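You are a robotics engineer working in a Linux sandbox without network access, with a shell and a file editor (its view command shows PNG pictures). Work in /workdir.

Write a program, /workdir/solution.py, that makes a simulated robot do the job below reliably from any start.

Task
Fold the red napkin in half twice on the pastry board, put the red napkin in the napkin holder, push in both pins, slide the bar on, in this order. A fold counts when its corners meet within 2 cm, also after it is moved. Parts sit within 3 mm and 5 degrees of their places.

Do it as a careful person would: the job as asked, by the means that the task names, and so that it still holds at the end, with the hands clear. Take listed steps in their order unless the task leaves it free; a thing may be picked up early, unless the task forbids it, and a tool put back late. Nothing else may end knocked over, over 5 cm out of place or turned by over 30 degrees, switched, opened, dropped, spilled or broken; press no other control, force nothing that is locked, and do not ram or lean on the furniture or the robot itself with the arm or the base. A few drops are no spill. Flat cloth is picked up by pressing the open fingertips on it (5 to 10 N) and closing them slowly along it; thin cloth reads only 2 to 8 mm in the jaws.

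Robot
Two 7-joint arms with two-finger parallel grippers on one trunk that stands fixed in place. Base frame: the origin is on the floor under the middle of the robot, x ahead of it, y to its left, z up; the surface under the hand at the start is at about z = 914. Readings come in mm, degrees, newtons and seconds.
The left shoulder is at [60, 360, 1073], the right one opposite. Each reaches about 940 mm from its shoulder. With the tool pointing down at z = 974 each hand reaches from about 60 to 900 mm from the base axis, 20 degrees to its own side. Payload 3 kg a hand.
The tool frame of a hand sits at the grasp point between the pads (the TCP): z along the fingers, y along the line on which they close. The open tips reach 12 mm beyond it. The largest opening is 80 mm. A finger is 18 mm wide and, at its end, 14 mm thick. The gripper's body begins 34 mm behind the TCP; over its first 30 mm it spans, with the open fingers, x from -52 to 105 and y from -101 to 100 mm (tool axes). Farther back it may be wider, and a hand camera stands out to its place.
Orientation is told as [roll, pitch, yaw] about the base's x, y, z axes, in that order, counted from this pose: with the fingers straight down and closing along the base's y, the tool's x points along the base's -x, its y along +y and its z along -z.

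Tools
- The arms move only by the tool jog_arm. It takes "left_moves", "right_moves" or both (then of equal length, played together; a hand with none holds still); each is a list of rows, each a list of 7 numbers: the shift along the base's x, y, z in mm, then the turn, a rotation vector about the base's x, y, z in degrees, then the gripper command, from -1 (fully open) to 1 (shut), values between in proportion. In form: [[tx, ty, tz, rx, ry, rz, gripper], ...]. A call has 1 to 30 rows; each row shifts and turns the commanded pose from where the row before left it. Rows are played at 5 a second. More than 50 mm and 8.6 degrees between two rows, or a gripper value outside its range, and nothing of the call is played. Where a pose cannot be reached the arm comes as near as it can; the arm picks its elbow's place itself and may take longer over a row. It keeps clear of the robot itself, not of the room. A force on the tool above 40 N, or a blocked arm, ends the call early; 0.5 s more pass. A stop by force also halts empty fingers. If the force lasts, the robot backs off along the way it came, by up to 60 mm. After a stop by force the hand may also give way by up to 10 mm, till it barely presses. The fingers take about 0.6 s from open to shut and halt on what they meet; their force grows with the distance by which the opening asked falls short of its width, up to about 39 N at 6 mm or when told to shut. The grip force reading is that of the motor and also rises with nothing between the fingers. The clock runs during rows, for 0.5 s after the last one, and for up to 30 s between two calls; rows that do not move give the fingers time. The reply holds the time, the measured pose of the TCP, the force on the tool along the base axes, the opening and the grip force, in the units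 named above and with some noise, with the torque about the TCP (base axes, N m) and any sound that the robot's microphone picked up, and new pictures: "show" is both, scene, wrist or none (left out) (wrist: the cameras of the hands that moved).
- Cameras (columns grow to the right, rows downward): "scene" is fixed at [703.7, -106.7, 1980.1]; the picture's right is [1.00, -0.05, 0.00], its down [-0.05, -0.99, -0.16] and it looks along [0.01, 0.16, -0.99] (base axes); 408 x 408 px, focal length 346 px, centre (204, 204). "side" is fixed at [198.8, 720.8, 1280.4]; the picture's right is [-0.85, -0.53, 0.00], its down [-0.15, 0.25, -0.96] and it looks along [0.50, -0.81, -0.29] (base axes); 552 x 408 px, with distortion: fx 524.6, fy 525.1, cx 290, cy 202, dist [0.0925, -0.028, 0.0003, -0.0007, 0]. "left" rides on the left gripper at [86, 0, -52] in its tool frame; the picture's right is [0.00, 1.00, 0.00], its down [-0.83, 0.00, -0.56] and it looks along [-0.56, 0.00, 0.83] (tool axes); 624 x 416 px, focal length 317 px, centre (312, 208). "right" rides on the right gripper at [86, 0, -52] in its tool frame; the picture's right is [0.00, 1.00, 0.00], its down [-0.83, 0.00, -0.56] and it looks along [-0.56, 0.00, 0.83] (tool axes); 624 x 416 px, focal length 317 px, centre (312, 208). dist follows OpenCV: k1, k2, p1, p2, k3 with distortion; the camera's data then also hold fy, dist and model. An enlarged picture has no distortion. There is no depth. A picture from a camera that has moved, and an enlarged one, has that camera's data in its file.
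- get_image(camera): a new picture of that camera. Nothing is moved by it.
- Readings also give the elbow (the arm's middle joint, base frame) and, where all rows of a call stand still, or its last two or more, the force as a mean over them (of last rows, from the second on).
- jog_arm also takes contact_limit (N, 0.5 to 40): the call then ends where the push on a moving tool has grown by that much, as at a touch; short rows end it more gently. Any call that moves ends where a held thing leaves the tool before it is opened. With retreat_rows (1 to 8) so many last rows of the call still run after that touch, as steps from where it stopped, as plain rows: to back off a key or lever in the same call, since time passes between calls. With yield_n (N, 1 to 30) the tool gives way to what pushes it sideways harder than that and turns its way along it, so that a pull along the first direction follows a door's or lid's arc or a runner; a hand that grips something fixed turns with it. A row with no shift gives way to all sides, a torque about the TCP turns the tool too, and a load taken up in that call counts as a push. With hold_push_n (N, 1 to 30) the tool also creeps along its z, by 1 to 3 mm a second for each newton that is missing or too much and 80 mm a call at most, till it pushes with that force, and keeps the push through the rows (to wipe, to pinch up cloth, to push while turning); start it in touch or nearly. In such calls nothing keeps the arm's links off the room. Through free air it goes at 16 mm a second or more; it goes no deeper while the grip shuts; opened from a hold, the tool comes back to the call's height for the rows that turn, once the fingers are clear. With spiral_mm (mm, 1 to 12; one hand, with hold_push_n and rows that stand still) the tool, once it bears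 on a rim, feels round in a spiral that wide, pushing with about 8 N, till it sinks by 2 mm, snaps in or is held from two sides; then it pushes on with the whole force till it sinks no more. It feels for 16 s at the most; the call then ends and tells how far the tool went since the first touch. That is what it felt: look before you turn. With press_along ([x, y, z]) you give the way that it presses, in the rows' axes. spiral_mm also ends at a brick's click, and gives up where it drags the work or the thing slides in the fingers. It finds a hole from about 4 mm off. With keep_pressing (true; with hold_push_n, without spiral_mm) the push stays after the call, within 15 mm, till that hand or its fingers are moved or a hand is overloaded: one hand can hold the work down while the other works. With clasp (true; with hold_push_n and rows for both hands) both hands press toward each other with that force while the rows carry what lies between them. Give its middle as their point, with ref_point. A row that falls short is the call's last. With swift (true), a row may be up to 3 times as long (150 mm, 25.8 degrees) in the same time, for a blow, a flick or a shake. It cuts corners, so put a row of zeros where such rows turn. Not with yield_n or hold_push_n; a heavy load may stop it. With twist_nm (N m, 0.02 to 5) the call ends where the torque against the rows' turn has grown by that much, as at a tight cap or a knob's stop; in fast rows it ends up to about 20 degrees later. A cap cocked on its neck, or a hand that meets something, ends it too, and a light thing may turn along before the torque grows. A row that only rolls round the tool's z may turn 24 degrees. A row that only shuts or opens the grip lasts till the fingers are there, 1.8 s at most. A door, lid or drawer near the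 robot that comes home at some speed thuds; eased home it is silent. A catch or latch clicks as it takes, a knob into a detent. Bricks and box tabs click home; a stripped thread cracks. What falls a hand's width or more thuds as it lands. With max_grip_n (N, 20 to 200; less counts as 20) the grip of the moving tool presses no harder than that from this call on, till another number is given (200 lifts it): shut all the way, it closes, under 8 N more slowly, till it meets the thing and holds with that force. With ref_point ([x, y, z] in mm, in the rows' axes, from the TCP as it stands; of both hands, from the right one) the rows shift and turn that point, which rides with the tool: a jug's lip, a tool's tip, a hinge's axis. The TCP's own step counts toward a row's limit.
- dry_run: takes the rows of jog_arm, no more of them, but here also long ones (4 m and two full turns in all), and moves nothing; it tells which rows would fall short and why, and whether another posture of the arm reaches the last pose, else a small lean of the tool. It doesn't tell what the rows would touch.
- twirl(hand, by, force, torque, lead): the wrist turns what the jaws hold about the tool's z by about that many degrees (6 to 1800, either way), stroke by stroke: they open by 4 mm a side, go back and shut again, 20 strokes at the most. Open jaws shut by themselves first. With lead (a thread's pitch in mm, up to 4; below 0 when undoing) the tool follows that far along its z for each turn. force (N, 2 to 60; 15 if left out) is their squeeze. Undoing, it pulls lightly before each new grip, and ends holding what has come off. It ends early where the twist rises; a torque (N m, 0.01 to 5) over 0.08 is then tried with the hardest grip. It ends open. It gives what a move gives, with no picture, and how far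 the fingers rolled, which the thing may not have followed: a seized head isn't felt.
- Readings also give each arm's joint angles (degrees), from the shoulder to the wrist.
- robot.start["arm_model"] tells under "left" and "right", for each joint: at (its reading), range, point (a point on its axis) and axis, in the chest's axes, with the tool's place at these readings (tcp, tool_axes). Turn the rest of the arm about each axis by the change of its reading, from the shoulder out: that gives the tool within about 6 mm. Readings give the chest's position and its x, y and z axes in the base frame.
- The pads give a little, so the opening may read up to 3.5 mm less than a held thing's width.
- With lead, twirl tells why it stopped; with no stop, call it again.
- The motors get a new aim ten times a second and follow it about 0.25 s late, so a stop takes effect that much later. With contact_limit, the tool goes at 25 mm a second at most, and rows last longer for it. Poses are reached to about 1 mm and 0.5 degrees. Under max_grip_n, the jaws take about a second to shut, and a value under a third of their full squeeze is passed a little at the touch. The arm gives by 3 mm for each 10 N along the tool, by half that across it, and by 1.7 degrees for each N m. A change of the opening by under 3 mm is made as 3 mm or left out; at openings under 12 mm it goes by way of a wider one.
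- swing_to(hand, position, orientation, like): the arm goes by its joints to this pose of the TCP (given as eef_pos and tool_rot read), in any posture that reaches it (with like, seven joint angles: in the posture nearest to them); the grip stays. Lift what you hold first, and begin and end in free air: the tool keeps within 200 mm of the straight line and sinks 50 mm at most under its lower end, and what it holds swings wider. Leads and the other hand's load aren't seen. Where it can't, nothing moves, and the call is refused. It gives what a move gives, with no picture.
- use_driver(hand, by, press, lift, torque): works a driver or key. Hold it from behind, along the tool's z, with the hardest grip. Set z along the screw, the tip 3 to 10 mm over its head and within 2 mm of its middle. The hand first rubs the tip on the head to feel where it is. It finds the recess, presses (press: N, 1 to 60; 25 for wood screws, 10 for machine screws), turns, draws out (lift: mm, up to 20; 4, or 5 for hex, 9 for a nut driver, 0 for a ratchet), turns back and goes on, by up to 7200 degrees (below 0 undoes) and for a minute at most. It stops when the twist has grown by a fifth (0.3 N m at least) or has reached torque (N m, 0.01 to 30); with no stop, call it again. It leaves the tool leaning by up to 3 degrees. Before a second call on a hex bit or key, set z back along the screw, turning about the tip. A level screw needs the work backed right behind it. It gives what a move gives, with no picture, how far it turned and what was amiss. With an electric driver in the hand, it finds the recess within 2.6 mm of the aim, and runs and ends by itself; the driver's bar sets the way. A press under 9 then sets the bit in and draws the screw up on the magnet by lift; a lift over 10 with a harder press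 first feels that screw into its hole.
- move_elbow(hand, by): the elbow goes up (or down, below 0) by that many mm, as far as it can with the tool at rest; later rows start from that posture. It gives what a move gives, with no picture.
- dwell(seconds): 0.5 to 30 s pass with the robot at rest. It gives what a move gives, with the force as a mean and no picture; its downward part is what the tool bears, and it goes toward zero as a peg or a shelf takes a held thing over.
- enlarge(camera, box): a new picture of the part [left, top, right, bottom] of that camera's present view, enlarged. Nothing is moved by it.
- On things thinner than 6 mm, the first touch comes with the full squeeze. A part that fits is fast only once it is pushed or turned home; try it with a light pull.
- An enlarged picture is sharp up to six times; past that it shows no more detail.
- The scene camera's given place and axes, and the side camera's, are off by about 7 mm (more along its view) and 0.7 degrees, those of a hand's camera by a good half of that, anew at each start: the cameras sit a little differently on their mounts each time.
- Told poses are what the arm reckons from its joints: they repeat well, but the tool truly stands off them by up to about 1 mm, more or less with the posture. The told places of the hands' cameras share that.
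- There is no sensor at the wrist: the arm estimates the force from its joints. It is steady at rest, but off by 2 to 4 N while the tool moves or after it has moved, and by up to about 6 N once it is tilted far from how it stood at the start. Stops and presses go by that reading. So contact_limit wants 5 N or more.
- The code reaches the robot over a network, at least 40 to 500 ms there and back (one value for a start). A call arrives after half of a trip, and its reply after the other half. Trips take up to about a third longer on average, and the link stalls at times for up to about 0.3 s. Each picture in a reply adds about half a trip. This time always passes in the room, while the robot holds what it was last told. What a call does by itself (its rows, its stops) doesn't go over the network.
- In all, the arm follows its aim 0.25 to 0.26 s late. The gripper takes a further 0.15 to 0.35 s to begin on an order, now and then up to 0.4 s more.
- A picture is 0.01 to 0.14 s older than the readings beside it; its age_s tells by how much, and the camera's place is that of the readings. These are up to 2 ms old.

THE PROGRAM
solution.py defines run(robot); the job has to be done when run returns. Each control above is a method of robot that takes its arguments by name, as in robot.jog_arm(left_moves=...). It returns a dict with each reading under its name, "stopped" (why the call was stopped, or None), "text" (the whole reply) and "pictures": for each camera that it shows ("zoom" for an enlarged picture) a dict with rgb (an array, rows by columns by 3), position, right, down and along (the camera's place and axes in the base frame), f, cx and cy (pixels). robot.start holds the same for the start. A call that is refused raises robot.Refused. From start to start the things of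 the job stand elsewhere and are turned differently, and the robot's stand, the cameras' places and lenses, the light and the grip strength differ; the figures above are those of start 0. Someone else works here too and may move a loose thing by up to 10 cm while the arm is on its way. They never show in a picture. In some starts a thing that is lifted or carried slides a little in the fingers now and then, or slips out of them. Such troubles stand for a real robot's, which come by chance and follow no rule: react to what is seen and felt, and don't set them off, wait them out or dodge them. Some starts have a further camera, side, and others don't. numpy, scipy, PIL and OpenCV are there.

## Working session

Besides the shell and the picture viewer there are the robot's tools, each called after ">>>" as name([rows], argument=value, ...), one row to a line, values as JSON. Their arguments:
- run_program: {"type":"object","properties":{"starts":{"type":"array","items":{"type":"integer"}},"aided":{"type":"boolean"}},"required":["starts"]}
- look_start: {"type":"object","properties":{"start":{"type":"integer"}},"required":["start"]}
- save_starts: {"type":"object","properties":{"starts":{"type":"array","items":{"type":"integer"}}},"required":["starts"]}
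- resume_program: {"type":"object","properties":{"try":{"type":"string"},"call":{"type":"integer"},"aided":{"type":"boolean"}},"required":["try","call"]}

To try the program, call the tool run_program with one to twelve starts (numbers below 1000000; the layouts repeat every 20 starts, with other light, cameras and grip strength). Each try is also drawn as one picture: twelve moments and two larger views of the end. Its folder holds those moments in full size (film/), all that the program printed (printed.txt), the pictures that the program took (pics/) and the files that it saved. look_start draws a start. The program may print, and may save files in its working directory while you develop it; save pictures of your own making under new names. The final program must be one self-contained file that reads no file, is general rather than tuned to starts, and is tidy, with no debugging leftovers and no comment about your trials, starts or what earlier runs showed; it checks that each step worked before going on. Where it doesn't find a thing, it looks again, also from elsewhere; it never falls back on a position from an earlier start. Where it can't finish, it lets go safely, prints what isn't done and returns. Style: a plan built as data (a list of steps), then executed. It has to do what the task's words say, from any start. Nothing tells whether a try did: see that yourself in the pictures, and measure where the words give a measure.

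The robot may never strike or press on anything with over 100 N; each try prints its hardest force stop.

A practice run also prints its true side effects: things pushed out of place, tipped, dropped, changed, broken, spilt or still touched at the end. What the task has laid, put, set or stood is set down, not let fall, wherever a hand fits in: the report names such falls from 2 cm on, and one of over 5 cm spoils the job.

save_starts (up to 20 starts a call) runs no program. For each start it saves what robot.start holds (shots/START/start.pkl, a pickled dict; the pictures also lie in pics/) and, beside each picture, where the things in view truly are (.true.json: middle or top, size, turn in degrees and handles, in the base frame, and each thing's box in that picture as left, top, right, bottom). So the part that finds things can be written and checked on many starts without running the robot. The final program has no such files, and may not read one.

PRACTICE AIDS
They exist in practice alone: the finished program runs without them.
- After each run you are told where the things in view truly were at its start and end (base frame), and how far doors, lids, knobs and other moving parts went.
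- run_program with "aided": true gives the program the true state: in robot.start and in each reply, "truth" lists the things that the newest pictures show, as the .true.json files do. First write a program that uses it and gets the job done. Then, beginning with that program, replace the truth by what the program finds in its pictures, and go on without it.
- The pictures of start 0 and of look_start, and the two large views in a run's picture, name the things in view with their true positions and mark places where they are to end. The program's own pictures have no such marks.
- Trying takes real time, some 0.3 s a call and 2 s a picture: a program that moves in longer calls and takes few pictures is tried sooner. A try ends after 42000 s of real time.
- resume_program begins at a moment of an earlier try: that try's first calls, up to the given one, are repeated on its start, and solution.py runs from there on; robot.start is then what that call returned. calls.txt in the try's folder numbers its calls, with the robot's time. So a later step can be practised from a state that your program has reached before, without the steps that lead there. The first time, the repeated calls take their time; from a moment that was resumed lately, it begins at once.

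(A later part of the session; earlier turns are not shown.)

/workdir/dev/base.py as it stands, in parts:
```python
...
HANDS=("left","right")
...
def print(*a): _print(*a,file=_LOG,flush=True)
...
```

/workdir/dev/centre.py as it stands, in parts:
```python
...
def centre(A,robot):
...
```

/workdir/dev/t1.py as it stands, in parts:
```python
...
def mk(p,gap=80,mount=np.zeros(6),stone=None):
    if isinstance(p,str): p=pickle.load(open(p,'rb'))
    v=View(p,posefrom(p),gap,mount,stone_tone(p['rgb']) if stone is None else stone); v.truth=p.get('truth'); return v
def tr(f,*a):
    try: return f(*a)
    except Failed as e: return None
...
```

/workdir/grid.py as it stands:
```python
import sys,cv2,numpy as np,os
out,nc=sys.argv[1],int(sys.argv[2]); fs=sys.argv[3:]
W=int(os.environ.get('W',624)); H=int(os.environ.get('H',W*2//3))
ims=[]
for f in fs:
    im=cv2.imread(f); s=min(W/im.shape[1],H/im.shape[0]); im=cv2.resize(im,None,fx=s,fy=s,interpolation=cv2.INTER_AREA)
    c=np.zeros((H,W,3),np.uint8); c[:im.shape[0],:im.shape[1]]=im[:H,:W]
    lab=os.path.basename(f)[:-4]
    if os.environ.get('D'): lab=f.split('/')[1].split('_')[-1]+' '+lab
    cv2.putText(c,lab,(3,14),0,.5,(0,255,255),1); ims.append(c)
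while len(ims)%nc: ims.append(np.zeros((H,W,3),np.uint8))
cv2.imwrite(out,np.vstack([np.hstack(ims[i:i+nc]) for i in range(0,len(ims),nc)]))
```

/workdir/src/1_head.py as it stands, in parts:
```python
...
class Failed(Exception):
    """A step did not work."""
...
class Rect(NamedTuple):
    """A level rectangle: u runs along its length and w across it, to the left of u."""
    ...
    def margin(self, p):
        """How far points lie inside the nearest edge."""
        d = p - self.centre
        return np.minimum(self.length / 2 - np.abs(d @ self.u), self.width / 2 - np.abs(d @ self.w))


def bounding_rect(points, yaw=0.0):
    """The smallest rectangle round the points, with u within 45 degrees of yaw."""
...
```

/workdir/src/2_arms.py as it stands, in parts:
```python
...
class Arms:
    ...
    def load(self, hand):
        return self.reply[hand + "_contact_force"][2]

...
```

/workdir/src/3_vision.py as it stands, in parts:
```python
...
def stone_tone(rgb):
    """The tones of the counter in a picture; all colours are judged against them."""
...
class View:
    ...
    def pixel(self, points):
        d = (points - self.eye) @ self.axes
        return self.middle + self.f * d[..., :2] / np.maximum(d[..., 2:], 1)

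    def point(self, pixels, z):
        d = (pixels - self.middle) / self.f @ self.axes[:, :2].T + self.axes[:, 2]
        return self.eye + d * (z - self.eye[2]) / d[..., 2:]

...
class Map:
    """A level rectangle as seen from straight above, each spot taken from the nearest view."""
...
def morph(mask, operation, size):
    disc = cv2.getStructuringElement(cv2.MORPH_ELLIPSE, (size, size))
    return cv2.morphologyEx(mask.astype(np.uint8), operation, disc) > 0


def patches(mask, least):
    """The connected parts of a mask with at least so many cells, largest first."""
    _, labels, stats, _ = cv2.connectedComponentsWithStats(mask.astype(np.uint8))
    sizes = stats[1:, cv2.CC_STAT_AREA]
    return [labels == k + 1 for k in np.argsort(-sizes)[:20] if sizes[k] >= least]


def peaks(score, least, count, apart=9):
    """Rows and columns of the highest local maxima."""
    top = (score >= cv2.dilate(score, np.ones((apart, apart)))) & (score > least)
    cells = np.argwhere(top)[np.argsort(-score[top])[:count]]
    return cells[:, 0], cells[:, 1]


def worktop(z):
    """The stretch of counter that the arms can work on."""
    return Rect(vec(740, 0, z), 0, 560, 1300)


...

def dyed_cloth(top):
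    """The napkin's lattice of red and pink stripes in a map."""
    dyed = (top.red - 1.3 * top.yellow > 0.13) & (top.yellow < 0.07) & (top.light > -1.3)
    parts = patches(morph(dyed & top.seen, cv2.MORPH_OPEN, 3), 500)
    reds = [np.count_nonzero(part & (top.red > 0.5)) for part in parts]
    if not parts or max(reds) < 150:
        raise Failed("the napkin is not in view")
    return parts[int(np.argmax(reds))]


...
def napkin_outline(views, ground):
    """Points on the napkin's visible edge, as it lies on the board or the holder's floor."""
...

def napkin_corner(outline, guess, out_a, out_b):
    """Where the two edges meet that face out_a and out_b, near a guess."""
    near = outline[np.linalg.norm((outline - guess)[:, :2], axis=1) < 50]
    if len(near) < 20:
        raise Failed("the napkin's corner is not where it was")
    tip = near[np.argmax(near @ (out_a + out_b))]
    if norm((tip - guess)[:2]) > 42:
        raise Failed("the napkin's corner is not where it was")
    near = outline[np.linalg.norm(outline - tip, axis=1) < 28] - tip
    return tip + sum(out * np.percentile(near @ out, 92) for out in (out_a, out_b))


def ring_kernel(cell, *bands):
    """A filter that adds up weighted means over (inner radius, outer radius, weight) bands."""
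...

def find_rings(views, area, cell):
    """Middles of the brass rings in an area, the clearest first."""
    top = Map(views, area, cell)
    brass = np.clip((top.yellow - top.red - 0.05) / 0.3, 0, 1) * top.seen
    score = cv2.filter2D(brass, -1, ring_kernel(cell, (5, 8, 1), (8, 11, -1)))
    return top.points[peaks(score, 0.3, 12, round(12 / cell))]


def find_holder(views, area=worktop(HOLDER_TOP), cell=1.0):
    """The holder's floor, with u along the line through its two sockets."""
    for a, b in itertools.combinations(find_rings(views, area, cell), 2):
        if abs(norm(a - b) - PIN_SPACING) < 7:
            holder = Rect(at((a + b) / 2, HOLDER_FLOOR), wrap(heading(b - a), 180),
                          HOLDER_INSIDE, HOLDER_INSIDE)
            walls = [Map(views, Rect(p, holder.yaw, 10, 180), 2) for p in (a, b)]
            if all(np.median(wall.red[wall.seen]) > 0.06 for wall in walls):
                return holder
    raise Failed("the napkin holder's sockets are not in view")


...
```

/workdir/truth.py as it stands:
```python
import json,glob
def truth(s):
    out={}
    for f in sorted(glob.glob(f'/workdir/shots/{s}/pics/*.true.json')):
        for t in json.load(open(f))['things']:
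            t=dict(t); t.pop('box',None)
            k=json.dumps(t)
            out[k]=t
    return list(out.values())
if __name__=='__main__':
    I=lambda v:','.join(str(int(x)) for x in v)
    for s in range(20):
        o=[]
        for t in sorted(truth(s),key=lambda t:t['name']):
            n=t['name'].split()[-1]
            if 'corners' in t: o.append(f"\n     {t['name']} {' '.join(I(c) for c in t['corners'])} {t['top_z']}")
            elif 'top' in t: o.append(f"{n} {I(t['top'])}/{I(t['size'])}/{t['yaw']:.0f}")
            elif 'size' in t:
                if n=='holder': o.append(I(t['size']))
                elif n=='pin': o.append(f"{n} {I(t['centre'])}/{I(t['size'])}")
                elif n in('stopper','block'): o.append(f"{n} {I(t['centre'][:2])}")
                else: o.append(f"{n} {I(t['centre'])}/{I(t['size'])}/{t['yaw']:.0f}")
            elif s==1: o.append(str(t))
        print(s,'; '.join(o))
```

View /workdir/v/g.png

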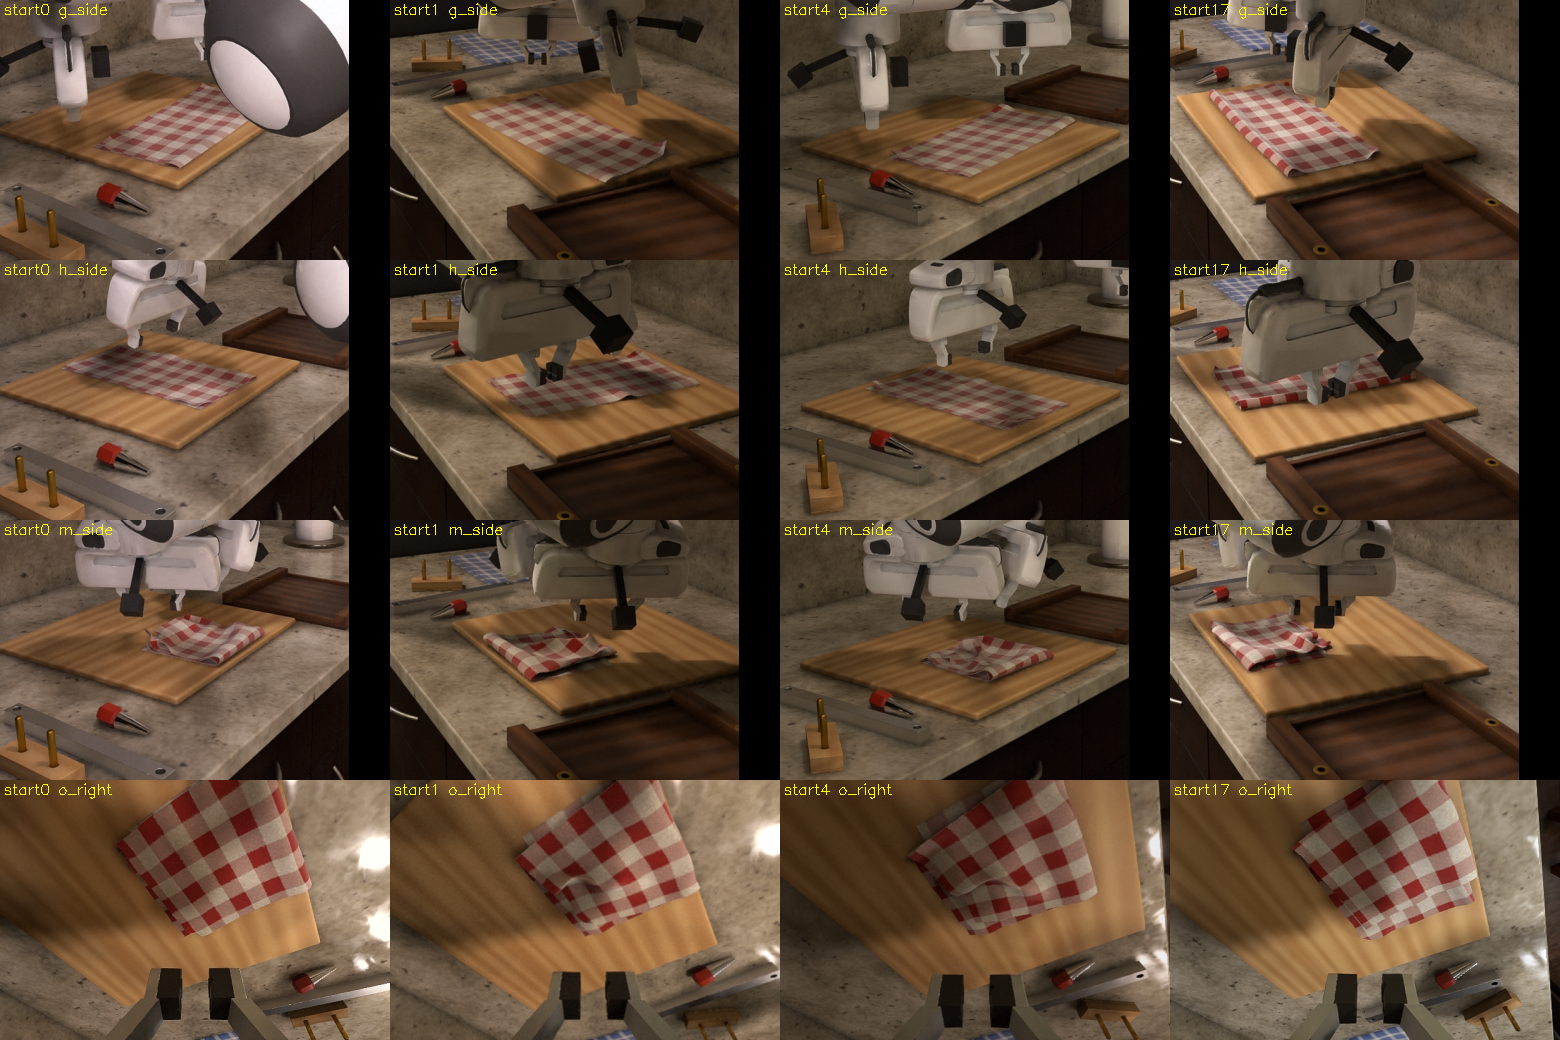

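```bash
cd /workdir && for s in 0 1 4 17; do echo == $s; grep -E -B1 "NAP [cdefjklm]_side" runs/012_start$s/log.txt | grep -v '^--' | sed -E 's/real=[0-9.]+ n=[0-9]+//; s/\.0//g; s/F\[[^]]*\]//g; s/, /,/g' | cut -c1-170; done
```

```text
== 0
t=26.4  | l [548.9,140.5,994.8] [1.5,0.1,-134.2]  gap 1.6 39 | r [555.1,-119.9,994] [-1.1,-0.1,135.9]  gap 1.8 39.6 
  NAP c_side [[550,142,994],[554,-118,986],[812,-130,927],[802,165,927]] 997 0.92
t=30.3  | l [727.1,145.5,996.2] [-0.1,0.1,-53.4]  gap 1.6 39.2 | r [737,-114.2,995.5] [-1.3,-1.2,57.1]  gap 1.8 39.1 
  NAP d_side [[725,148,995],[738,-112,988],[818,-131,927],[798,164,927]] 998 0.52
t=33.4  | l [772.6,145.4,948.4] [0.1,0,-41.3]  gap 1.6 39 | r [792.3,-114.4,947.6] [0,0.2,49]  gap 1.8 39.5 
  NAP e_side [[770,147,947],[793,-112,940],[820,-130,927],[798,167,927]] 950 0.51
t=36.6  | l [780,154.6,1003.9] [0,-0.1,-40.9]  gap 50.4 0.1 | r [801.9,-121.7,1001] [0.1,0.2,49]  gap 49.9 0 
  NAP f_side [[792,158,934],[804,-117,937],[819,-130,927],[799,167,927]] 937 0.51
t=90.8  | l [544.4,63.5,993.8] [0,-19.9,-101.8]  gap 2.4 39 | r [547.5,-43.5,994.6] [0,-19.9,98.5]  gap 2.2 39.4 
  NAP j_side [[546,71,1003],[782,74,937],[787,80,927],[543,60,988]] 1006 0.43
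t=94.5  | l [711.5,59.5,999.3] [0,-19.9,-71]  gap 2.4 39.5 | r [715.2,-46,1000.1] [0.1,-20,73]  gap 2.2 39.3 
  NAP k_side [[709,67,1007],[778,75,937],[783,81,927],[712,56,992]] 1011 0.24
t=97.3  | l [754.1,59.2,952.8] [0,-20,-63.9]  gap 2.4 38.7 | r [758.1,-47.5,953.1] [0,-19.9,66.1]  gap 2.2 39.5 
  NAP l_side [[750,66,961],[778,75,937],[783,81,927],[755,55,946]] 966 0.24
t=100.6  | l [761.1,73,1006.7] [-0.1,-20,-64]  gap 50.2 0.1 | r [766.7,-59.6,1008] [0,-19.9,66.2]  gap 50.4 0.1 
  NAP m_side [[786,71,958],[779,75,937],[783,81,927],[769,58,952]] 958 0.25
== 1
t=28.6  | l [542.1,83.4,993.9] [1,0,-132.1]  gap 1.7 6.1 | r [554.9,-173.7,994.2] [-1.1,0.1,138.1]  gap 2 39.6 
  NAP c_side [[541,83,982],[555,-174,981],[818,-177,927],[794,118,927]] 993 0.92
t=32.2  | l [720.1,91.9,996.3] [0,-0.2,-50.5]  gap 1.7 6.1 | r [741.1,-162.9,996.2] [0.1,-0.2,59.7]  gap 2 40.3 
  NAP d_side [[721,93,983],[741,-162,983],[833,-177,927],[783,115,927]] 997 0.51
t=34.8  | l [760.6,91.2,947.8] [0.1,0.1,-35.5]  gap 1.7 5.6 | r [803.4,-161.1,947.4] [0.1,0,55]  gap 2 39.9 
  NAP e_side [[760,91,935],[804,-161,934],[855,-176,927],[786,108,927]] 947 0.5
t=37.5  | l [767,100.2,1001.5] [0,0.1,-35.6]  gap 49.8 0 | r [811.8,-167.2,1001.3] [0.2,0,54.5]  gap 49.5 0.1 
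  NAP f_side [[779,101,939],[817,-154,942],[855,-176,927],[785,109,927]] 943 0.51
t=88.9  | l [541.6,3.6,994.1] [0,-19.8,-100.8]  gap 2.3 38.5 | r [545.1,-94.6,994.9] [0,-20,99.8]  gap 2 39.7 
  NAP j_side [[543,11,1006],[779,21,942],[792,28,927],[540,-2,982]] 1016 0.43
t=92.5  | l [718.2,0.3,999.4] [-0.1,-20,-69]  gap 2.3 38.5 | r [721.7,-97.2,999.7] [0,-20.1,75.3]  gap 2 39.8 
  NAP k_side [[715,8,1012],[779,21,942],[793,28,927],[720,-5,988]] 1019 0.26
t=95  | l [762.1,-0.4,952.6] [-0.3,-20,-62.3]  gap 2.3 38 | r [765.4,-99.3,953.7] [0,-20.1,68.2]  gap 2 39.9 
  NAP l_side [[758,7,965],[779,20,943],[793,28,927],[764,-6,941]] 973 0.24
t=97.8  | l [769.7,12.3,1006.2] [-0.3,-20,-62.3]  gap 50.2 0 | r [772.3,-110.4,1008] [0,-20.1,68.3]  gap 50.2 0 
  NAP m_side [[802,30,927],[784,26,932],[793,28,927],[777,-1,942]] 955 0.27
== 4
t=27.2  | l [493.8,176,995.4] [1.2,-0.1,-135.9]  gap 1.4 38.9 | r [489,-83,995.2] [-1.1,0,133.9]  gap 2 38.9 
  NAP c_side [[494,176,982],[489,-83,983],[749,-106,927],[751,190,927]] 994 0.93
t=31.6  | l [676.3,171.4,995.5] [0.1,0.1,-55.5]  gap 1.4 38.4 | r [674.1,-88,995.2] [-0.1,0.3,55]  gap 2 38.7 
  NAP d_side [[677,171,983],[675,-86,983],[765,-107,927],[742,188,927]] 994 0.51
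t=35.3  | l [717.3,166.8,947.1] [-0.2,0.2,-40.8]  gap 1.4 38.8 | r [737.5,-91,947.1] [0,0.2,49.5]  gap 2 39.5 
  NAP e_side [[718,166,934],[739,-90,935],[766,-107,927],[733,188,927]] 946 0.5
t=39  | l [724.6,175.9,1001.3] [-0.2,0.1,-40.6]  gap 50 0 | r [746,-99.7,1001.6] [0.1,0.2,49.6]  gap 50 0.2 
  NAP f_side [[728,163,946],[741,-89,942],[765,-107,927],[738,187,927]] 946 0.51
t=100.8  | l [491.3,97.6,994.3] [-0.2,-20,-103.4]  gap 1.7 38.1 | r [490.8,-4.1,995] [-0.1,-19.9,96.7]  gap 2 39 
  NAP j_side [[493,101,1005],[737,99,938],[746,105,927],[490,92,987]] 1018 0.45
t=105.2  | l [669,83.4,999.8] [0.1,-19.8,-73]  gap 1.7 39.4 | r [668.1,-17.5,999.4] [-0.2,-20,71.1]  gap 2 38.8 
  NAP k_side [[668,87,1011],[738,99,938],[747,105,927],[671,78,992]] 1021 0.26
t=108.8  | l [714.6,80.2,953.4] [-0.1,-20,-66.2]  gap 1.7 38.3 | r [713.8,-21,953.4] [-0.1,-20,64.1]  gap 2 39.1 
  NAP l_side [[713,83,965],[738,99,938],[747,105,927],[717,75,946]] 974 0.25
t=112.7  | l [721.9,92.5,1008.5] [-0.1,-20,-66.2]  gap 49.6 0 | r [720.3,-32.3,1008.3] [-0.1,-20,64.1]  gap 49.6 0 
  NAP m_side [[758,101,927],[740,101,932],[747,105,927],[733,77,932]] 950 0.28
== 17
t=23.9  | l [493.7,146.6,995] [1.3,-0.2,-136.1]  gap 1.7 38.8 | r [489.8,-110.2,994.7] [-1.1,-0.2,134.1]  gap 2 38.8 
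  NAP c_side [[494,147,982],[489,-110,982],[748,-131,927],[749,164,927]] 995 0.92
t=27.6  | l [673.5,144.8,996.9] [-0.2,-0.2,-55.4]  gap 1.7 38.5 | r [672.7,-111.3,997.3] [-0.1,-0.3,54.9]  gap 1.8 38.6 
  NAP d_side [[674,144,983],[672,-110,984],[750,-131,927],[749,164,927]] 996 0.51
t=30.2  | l [722.9,144.7,948.4] [0,0,-44.7]  gap 1.7 38.3 | r [723.6,-111.8,947.8] [0.1,-0.1,45.4]  gap 1.8 39.2 
  NAP e_side [[723,144,934],[723,-110,935],[749,-132,927],[752,165,927]] 946 0.46
t=33.2  | l [730.7,152.8,1004.2] [0,0,-44.7]  gap 50.1 0 | r [731,-120.7,1003.5] [-0.2,0.1,45.1]  gap 50.3 0.1 
  NAP f_side [[754,143,940],[750,-117,948],[751,-134,927],[753,162,927]] 948 0.5
t=89.4  | l [493.1,71.6,994.2] [0,-20.1,-102.7]  gap 2.1 39.4 | r [490.2,-34.5,994.3] [0,-19.7,97.2]  gap 1.8 39.1 
  NAP j_side [[491,63,1003],[731,107,934],[742,82,927],[490,58,986]] 1007 0.47
t=93.2  | l [666.3,63,999.8] [-0.1,-20,-72.9]  gap 2.1 39 | r [663.8,-43.3,1000.1] [-0.2,-20.2,71]  gap 2 38.9 
  NAP k_side [[669,56,1007],[731,107,934],[742,82,927],[671,51,990]] 1012 0.29
t=95.8  | l [709.9,74.8,953] [-0.1,-19.8,-66.3]  gap 2.1 38.8 | r [706.6,-31.2,953.5] [-0.1,-20.1,63.7]  gap 2 39.2 
  NAP l_side [[714,67,961],[732,108,934],[742,82,927],[715,62,944]] 967 0.27
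t=99  | l [717.7,87.3,1007.7] [-0.1,-19.8,-66]  gap 49.6 0.1 | r [712.4,-44.4,1007.4] [0,-20.1,63.7]  gap 49.7 0 
  NAP m_side [[749,107,931],[733,109,928],[742,82,927],[727,73,936]] 947 0.29
```

```bash
cd /workdir && cat > dev/t2.py <<'E'
exec(open('dev/t1.py').read().split("if __name__")[0])
ims=[]
for s in (0,1,4,17):
    B=[t for t in truth(s) if t['name']=='pastry board' and 'top' in t][0]; board=Rect(vec(*B['top']),B['yaw']+90,350,350)
    S=pickle.load(open(f'shots/{s}/start.pkl','rb')); st={h:stone_tone(S['pictures'][h]['rgb']) for h in HANDS}; o=[s]
    for n,g,k,end,side in(('b_left',44,0,-1,1),('b_right',44,1,-1,-1),('d_left',2,3,1,1),('d_right',2,2,1,-1),('i_left',48,3,-1,1),('k_left',2,2,1,1)):
        v=mk(f'runs/012_start{s}/{n}.pkl',g,stone=st[n[2:]]); c=vec(*[t for t in v.truth if t['name']=='red napkin'][0]['own_corners'][k])
        ol=napkin_outline([v],board); q=tr(napkin_corner,ol,c+vec(5,-5,0),board.u*end,board.w*side)
        o.append(f"{n} {(q-c)[:2] if q is not None else None}")
        im=v.rgb[:,:,::-1].copy()
        for p in v.pixel(ol).astype(int): cv2.circle(im,tuple(map(int,p)),1,(0,255,0),-1)
        if q is not None: cv2.circle(im,tuple(map(int,v.pixel(q))),6,(255,0,0),2)
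        if s in(0,17): cv2.imwrite(f'v/t_{s}_{n}.png',im)
    print(*o,sep=' | ')
E
python3 dev/t2.py; W=390 python3 grid.py v/g.png 4 v/t_0_*.png v/t_17_*.png
```

```text
0 | b_left [-0.5 -1.8] | b_right [ 1.7 -2.6] | d_left [3.4 0.9] | d_right None | i_left [-0.3 -1.9] | k_left [7.2 1.7]
1 | b_left [2.5 1.8] | b_right [-4.7 -3. ] | d_left [0.1 4. ] | d_right None | i_left [1.  0.6] | k_left [-1.6  9.3]
4 | b_left [-0.2  2.6] | b_right [-1.8  0.4] | d_left [0.5 0.6] | d_right None | i_left [-0.6  1.5] | k_left [2.1 3.4]
17 | b_left [3.8 0.2] | b_right [-2.4 -2.7] | d_left [-0.3  3.9] | d_right None | i_left [ 3.6 15.4] | k_left [-1.3 32. ]
```

View /workdir/v/g.png

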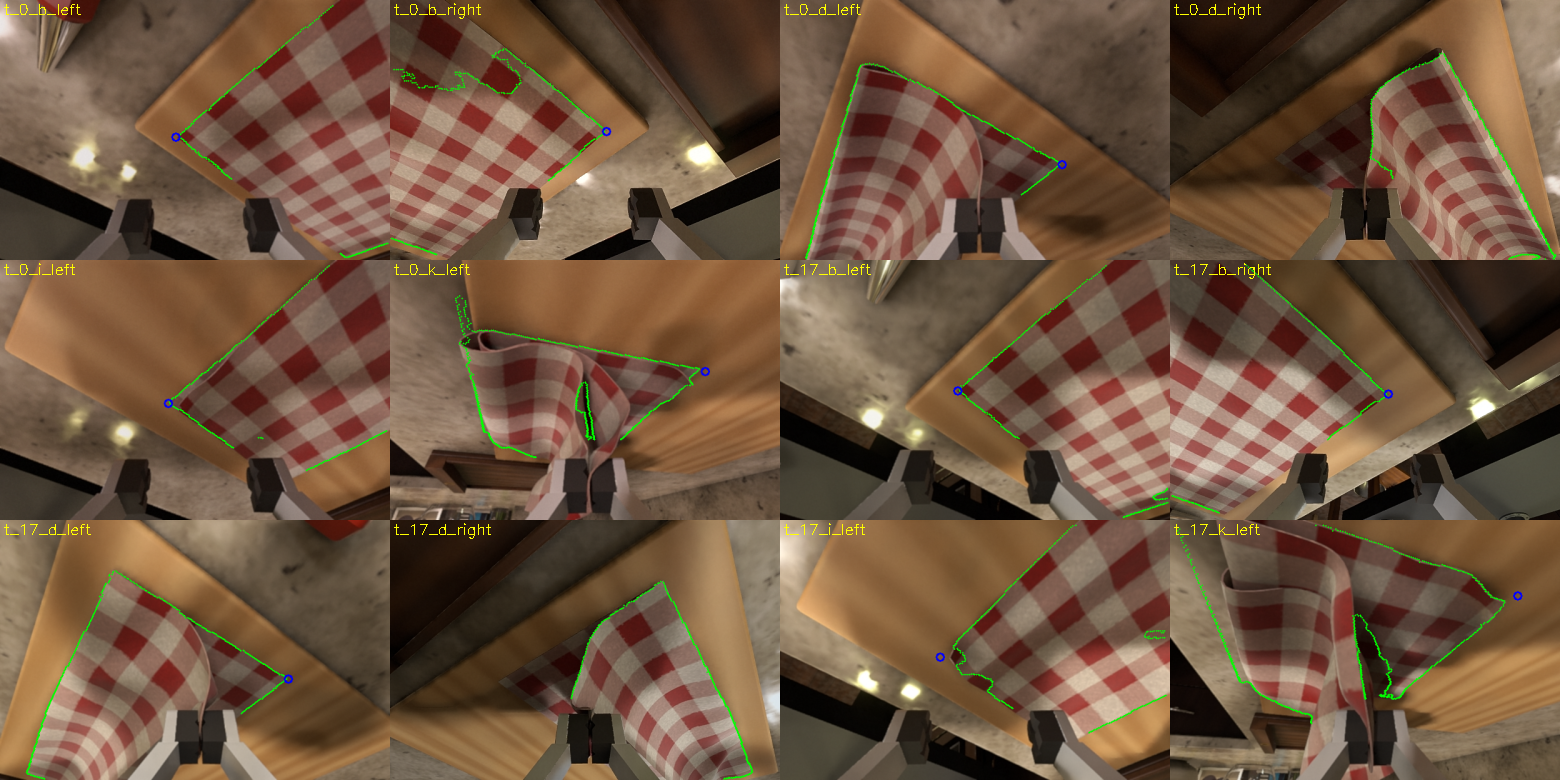

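```bash
cd /workdir && cat > dev/t3.py <<'E'
exec(open('dev/t1.py').read().split("if __name__")[0])
rows=[]
for s,n in ((0,'b_right'),(0,'d_right'),(17,'d_right'),(17,'i_left'),(1,'d_right'),(4,'k_right')):
    S=pickle.load(open(f'shots/{s}/start.pkl','rb')); st=stone_tone(S['pictures'][n[2:]]['rgb'])
    v=mk(f'runs/012_start{s}/{n}.pkl',2,stone=st); r,y,l=cv2.split(v.tones)
    cm=lambda a,lo,hi: cv2.applyColorMap((np.clip((a-lo)/(hi-lo),0,1)*255).astype(np.uint8),cv2.COLORMAP_JET)
    cv2.imwrite(f'v/u_{s}_{n}_y.png',cm(y,-.2,.6)); cv2.imwrite(f'v/u_{s}_{n}_l.png',cm(l,-3,1)); print(s,n,(st*100).round(),np.histogram(y,np.arange(-.2,.61,.05))[0]//500)
E
python3 dev/t3.py; W=390 python3 grid.py v/g.png 4 v/u_*.png
```

```text
0 b_right [ 17.  22. 486.] [  3  13  89  72 114  56  50  43  26  12  12   8   7   3   1   0]
0 d_right [ 17.  22. 486.] [ 1 11 69 85 26 30 32 58 36 55 28 18 22 20 12  5]
17 d_right [ 10.  17. 488.] [ 1  7 55 78 32 32 19 64 45 55 37 23 31 22 11  1]
17 i_left [ 14.  20. 492.] [  1   7  83 116  87  20   9  13  52  82  39   2   0   0   0   0]
1 d_right [ 17.  23. 476.] [ 3 14 99 56 41 38 36 54 34 44 28 23 19 10  4  2]
4 k_right [ 17.  23. 458.] [ 2 12 32 57 64 43 33 38 27 45 25 37 50 28 10  3]
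```

View /workdir/v/g.png

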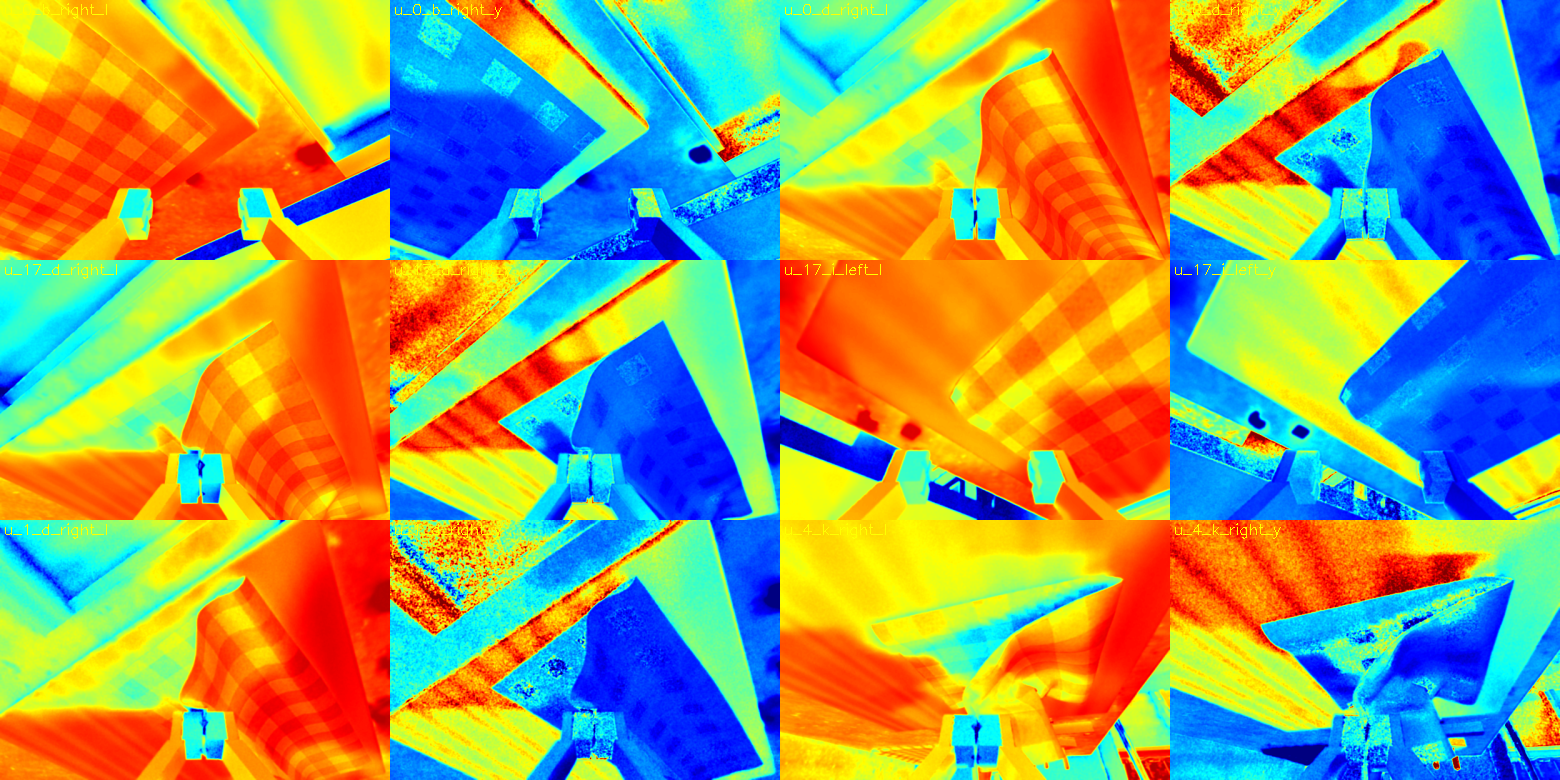

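```bash
cd /workdir && python3 - <<'E'
import re
s=open('src/3_vision.py').read()
a=s.index('def dyed_cloth'); b=s.index('def napkin_corner')
s=s[:a]+'''def yellowish(top):
    """Wood and brass, as against cloth, steel and stone. Shade makes everything yellower."""
    return top.yellow > np.clip(0.14 - 0.14 * top.light, 0.07, 0.27)


def red_checks(top):
    return morph(top.seen & (top.red - top.yellow > 0.45), cv2.MORPH_OPEN, 5)


def dyed_cloth(top):
    """The napkin's red and pink stripes, where they are lit well enough to tell from stone."""
    dyed = (top.red - 1.3 * top.yellow > 0.13) & (top.yellow < 0.07) & (top.light > -1.3)
    return morph(dyed & top.seen, cv2.MORPH_OPEN, 5) | red_checks(top)


def find_board(views):
    top = Map(views, worktop(BOARD_TOP))
    wood = top.seen & yellowish(top) & (top.yellow - top.red > 0.02) & (top.light > -0.9)
    wood = morph(wood, cv2.MORPH_OPEN, 7)
    for part in patches(morph(wood | dyed_cloth(top), cv2.MORPH_CLOSE, 5), 30000):
        if np.any(part & wood):
            board = bounding_rect(top.points[part & wood])
            if max(abs(board.length - BOARD_SIZE), abs(board.width - BOARD_SIZE)) < 16:
                return Rect(board.centre, board.yaw, BOARD_SIZE, BOARD_SIZE)
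    raise Failed("the pastry board is not in full view")


def napkin_outline(views, ground):
    """Points on the napkin's visible edge, as it lies on the board or the holder's dark floor."""
    top = Map(views, Rect(ground.point(0, 0, 2), ground.yaw, ground.length + 220,
                          ground.width + 220))
    checks = red_checks(top)
    plain = (top.seen & ~yellowish(top) & (ground.margin(top.points) > 6)
             & (cv2.distanceTransform(np.uint8(~checks), cv2.DIST_L2, 3) < 50))
    if ground.centre[2] < BOARD_TOP:
        shade = cv2.blur(top.light * checks, (81, 81)) / (cv2.blur(checks * 1.0, (81, 81)) + 1e-6)
        plain &= top.light > shade - 0.2
    cloth = morph(morph(dyed_cloth(top) | plain, cv2.MORPH_CLOSE, 3), cv2.MORPH_OPEN, 3)
    parts = [part for part in patches(cloth, 2000) if np.count_nonzero(part & checks) > 400]
    if not parts:
        raise Failed("the napkin is not in view")
    contours, _ = cv2.findContours(np.uint8(parts[0]), cv2.RETR_EXTERNAL, cv2.CHAIN_APPROX_NONE)
    x, y = max(contours, key=len)[:, 0].T
    visible = morph(top.seen, cv2.MORPH_ERODE, 5)[y, x]
    if not visible.any():
        raise Failed("the napkin's edge is not in view")
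    return top.points[y[visible], x[visible]]


'''+s[b:]
a=s.index('def find_rings'); b=s.index('def find_holder')
s=s[:a]+'''def find_rings(views, area, cell):
    """Middles of the brass rings in an area, the clearest first."""
    top = Map(views, area, cell)
    brass = np.clip((top.yellow - top.red - 0.05) / 0.3, 0, 1) * top.seen
    score = cv2.filter2D(brass, -1, ring_kernel(cell, (5, 8, 1), (8, 11, -1)))
    score = cv2.GaussianBlur(score, (0, 0), 0.7 / cell)
    return top.points[peaks(score, 0.25, 12, round(24 / cell))]


'''+s[b:]
open('src/3_vision.py','w').write(s)
E
python3 dev/t2.py; python3 dev/t1.py | cut -c1-220;  W=390 python3 grid.py v/g.png 4 runs/013_start17/{pins_left,pin0_left,stood0_right,socket0_right,over0_right,in0_right,bar2_right,end_right}.png
```

```text
0 | b_left [-0.5 -1.8] | b_right [ 0.7 -2.6] | d_left [3.4 0.9] | d_right [-3.4 -3.9] | i_left [-0.4 -1.5] | k_left [7.3 2.7]
1 | b_left [2.4 2.8] | b_right [-6.7 -3.1] | d_left [1. 5.] | d_right [-7.4  1.1] | i_left [-0.1  1.5] | k_left [-0.6  9.3]
4 | b_left [-0.6  2.6] | b_right [-2.8  0.5] | d_left [0.6 1.2] | d_right [-1.6 -0.5] | i_left [-2.6  1.6] | k_left [2.1 3.4]
17 | b_left [2.8 1.2] | b_right [-2.4 -2.7] | d_left [-0.3  3.9] | d_right [-3.5  0.9] | i_left [ 0.6 16.5] | k_left [-0.3 31. ]
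0 | board [-2.   1.3] -0.3 | nap [-3.4  3.3] -0.9 307 291 | hold [-1.5 -1. ] 0.0 | bar 1.6 [-155.    82.5] -81.6 | pins [-2.1  0.4] [-2.7  1. ] | 1.0
1 | board [-3.9  4.1] 0.6 | nap [-2.4  3.1] -0.1 305 291 | hold [3.  6.5] 0.7 | bar 1.9 [-6.5  0.5] 0.2 | pins [-8.   0.4] [-7.7  1.4] | 0.9
2 | board [-6.   0.1] 0.6 | nap [-5.8 -0.6] 0.6 298 299 | hold [-1. -3.] -0.5 | bar 2.6 [-4.5  1. ] -0.0 | pins [-3.3  0.2] | 1.0
3 | board [ 6.2 -0.4] -0.0 | nap [ 4.2 -1. ] 0.5 307 293 | hold - | bar 2.4 [ 4.5 -0.5] 0.3 | pins [ 5.  -3.5] [ 4.1 -2.8] | 0.7
4 | board [0.7 3.9] 0.4 | nap [2.3 3.4] 0.4 302 291 | hold [1.5 1. ] -0.5 | bar 2.4 [1.  3.5] 0.2 | pins [-0.5  2. ] [-1.1  2.5] | 1.0
5 | board - | nap [1.3 1.2] -1.8 313 290 | hold [-5.  -5.5] 0.2 | bar 2.4 [ 7. -2.] 0.3 | pins [ 4.7 -1.2] [ 4.4 -0.5] | 0.8
6 | board [-4.   4.3] -0.3 | nap [-4.9  5.5] 0.1 307 298 | hold [-2.5 -2. ] 0.0 | bar 2.5 [-6.5  2.5] 0.3 | pins [-7.9  1.3] [-9.7  1.1] | 0.9
7 | board [-5.  -0.6] -0.5 | nap [10.4 -3.7] 0.8 333 300 | hold - | bar 1.2 - | pins [-2.4 -0.8] [-1.4  0.1] | 0.9
8 | board [-0.9 -2. ] -0.5 | nap [-2.2  0.3] -1.3 312 289 | hold [-6. -1.] 0.0 | bar 1.7 [ 3.  -3.5] 0.2 | pins [ 1.2 -4.7] [ 1.2 -3.9] | 1.0
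9 | board - | nap [-4.3 -9.4] -1.8 303 294 | hold [-1. -3.] -1.0 | bar 0.0 - | pins [-1.2  0.2] | 0.8
10 | board - | nap [4.  0.1] 0.7 306 302 | hold [ 8. -6.] 0.0 | bar 1.1 - | pins [-1.   6.1] [-1.   5.9] | 0.9
11 | board [-2.8 -0.6] -0.6 | nap [-0.   4.3] -1.8 306 301 | hold [-5.  -2.5] 0.2 | bar 2.0 [3.5 3.5] -0.3 | pins [3.7 1.8] [3.6 1.9] | 0.9
12 | board [0.6 2.2] 0.6 | nap [-2.3  1.9] -0.4 317 288 | hold [ 2.  -3.5] -0.2 | bar 1.6 [-270.5   31.5] 6.1 | pins [-2.6 -0.3] [-1.9 -0.5] | 1.1
13 | board [1.  0.5] 0.2 | nap [ 3.7 -0.7] -0.0 300 288 | hold [1.5 1. ] -1.0 | bar 2.7 [ 1.5 -3. ] -0.5 | pins [ 3.5 -3.9] [ 1.6 -4.8] | 1.2
14 | board [4.8 2.4] 0.2 | nap [3.4 3.8] -1.1 303 292 | hold [5.5 2. ] -1.0 | bar 3.6 [3.5 1. ] 0.5 | pins [ 3.2 -0.5] [1.9 0.3] | 1.1
15 | board [-14.4   2.1] -0.4 | nap [-4.1  0.2] 0.7 301 289 | hold [-0.5  4.5] -0.3 | bar 1.2 [-9.5 -2. ] -0.0 | pins [-7.6 -2.5] [-9. -3.] | 1.0
16 | board [-3.4 -2.4] 0.2 | nap [-1.6 -2.6] -0.0 309 294 | hold [ 2.5 -6.5] -0.7 | bar 1.6 [-6.  -5.5] 0.3 | pins [-8.  -8.3] | 1.1
17 | board [-4.6  1. ] -0.6 | nap [-0.  -1.1] 0.7 304 297 | hold [ 0.5 -1. ] -1.0 | bar 2.5 [-3.5  1.5] -0.3 | pins [-3.3  1.6] [-4.1  2.1] | 1.0
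18 | board [-3.4  2.2] -0.3 | nap [-0.7  1.8] 0.0 296 299 | hold [0. 0.] -0.5 | bar 2.5 [-1.5  1.5] 0.2 | pins [-1.4  0.8] [0.3 0.9] | 1.0
19 | board [6.4 5.5] -0.2 | nap [6.4 7.9] 0.4 306 297 | hold - | bar 2.0 [5.  3.5] -0.2 | pins [4.5 1.6] [4.5 2.8] | 1.1
left [-1.8 -1.9  6.3] [-2.1  1.7  5.8] 2.253908634185791
right [0.1 2.1 1.6] [ 0.3 -1.4  1. ] 2.3113179206848145
cal0_left [array([645.4, 367.9, 934. ]), array([694.7, 366.2, 934. ])] [[647.0, 370.0, 946.0], [697.0, 368.0, 946.0]]
pins_left [array([695.9, 369.3, 934. ]), array([646.9, 370.6, 934. ])] [[647.0, 370.0, 946.0], [697.0, 368.0, 946.0]]
pin0_left [array([695.5, 369.4, 934. ]), array([646.5, 371.1, 934. ])] [[647.0, 370.0, 946.0], [697.0, 368.0, 946.0]]
pin1_left [array([696.5, 369.5, 934. ])] [[807.0, -300.0, 950.0], [697.0, 368.0, 946.0]]
stood0_left [array([560.1,   1.4, 914. ])]
stood0_right [array([559.7,  -1.3, 914. ])]
stood1_left [array([559.7,   0.1, 914. ])]
stood1_right [array([559.1,  -2.8, 914. ])]
in0_right [array([ 806.2, -301.4,  940. ])]
in1_right [array([ 575.2, -301.8,  940. ]), array([ 481.6, -264.4,  940. ])]
end_right [array([ 806. , -300.6,  940. ]), array([ 576.4, -301.8,  940. ])]
socket0_right [[805.25, -301.0, 940.0]]
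socket1_right [[573.75, -301.0, 940.0]]
over0_right [[805.25, -301.25, 940.0]]
over1_right [[573.75, -301.25, 940.0]]
in0_right [[805.75, -301.5, 940.0], [806.25, -270.25, 940.0]]
holder_right [[573.25, -301.25, 940.0], [804.75, -300.25, 940.0]]
end_right [[575.5, -301.25, 940.0], [805.75, -300.75, 940.0], [552.25, -281.5, 940.0], [830.0, -281.0, 940.0]]
cal0_left Rect(centre=array([664., 313., 914.]), yaw=-2.489552921999149, length=254, width=22) 2.0104537
pins_left Rect(centre=array([664.5, 314.5, 914. ]), yaw=-2.7500851749124138, length=254, width=22) 4.0685325
bar0_left Rect(centre=array([664.5, 314.5, 914. ]), yaw=-2.7500851749124138, length=254, width=22) 9.562588
left [-1.4  1.8  5.3] [ 1.8 -2.9  2.5] 2.3832240104675293
right [-2.4 -2.3 -1.7] [-2.   0.4 -1.4] 2.25519061088562
cal0_left [array([606.5, 378.9, 934. ]), array([651.6, 399. , 934. ])] [[608.0, 382.0, 946.0], [654.0, 402.0, 946.0]]
pins_left [array([652.7, 402.9, 934. ]), array([608. , 382.5, 934. ])] [[608.0, 382.0, 946.0], [654.0, 402.0, 946.0]]
pin0_left [array([652. , 403.1, 934. ]), array([607.8, 382.9, 934. ])] [[608.0, 382.0, 946.0], [654.0, 402.0, 946.0]]
pin1_left [array([653.2, 403.4, 934. ])] [[807.0, -300.0, 950.0], [654.0, 402.0, 946.0]]
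stood0_left [array([560.4,   0.5, 914. ])]
stood0_right [array([560.9,  -2.3, 914. ])]
stood1_left [array([559.7,   0.2, 914. ])]
stood1_right [array([560.3,  -2.6, 914. ])]
in0_right [array([ 806.5, -301.8,  940. ])]
in1_right [array([ 576. , -301.9,  940. ]), array([ 500.2, -292.4,  940. ])]
end_right []
socket0_right [[805.25, -301.75, 940.0]]
socket1_right [[574.25, -301.0, 940.0]]
over0_right [[805.25, -302.5, 940.0]]
over1_right [[574.0, -301.5, 940.0]]
in0_right [[806.0, -302.0, 940.0], [807.25, -270.25, 940.0]]
holder_right [[573.75, -301.0, 940.0], [805.25, -302.0, 940.0]]
end_right [[823.0, -291.25, 940.0], [552.75, -279.5, 940.0]]
cal0_left Rect(centre=array([724. , 300.5, 914. ]), yaw=0.24911051515290694, length=254, width=22) 2.375196
pins_left Rect(centre=array([725., 303., 914.]), yaw=0.5025816667210279, length=254, width=22) 5.163801
bar0_left Rect(centre=array([727. , 302.5, 914. ]), yaw=0.25129566720895014, length=254, width=22) 7.592138
```

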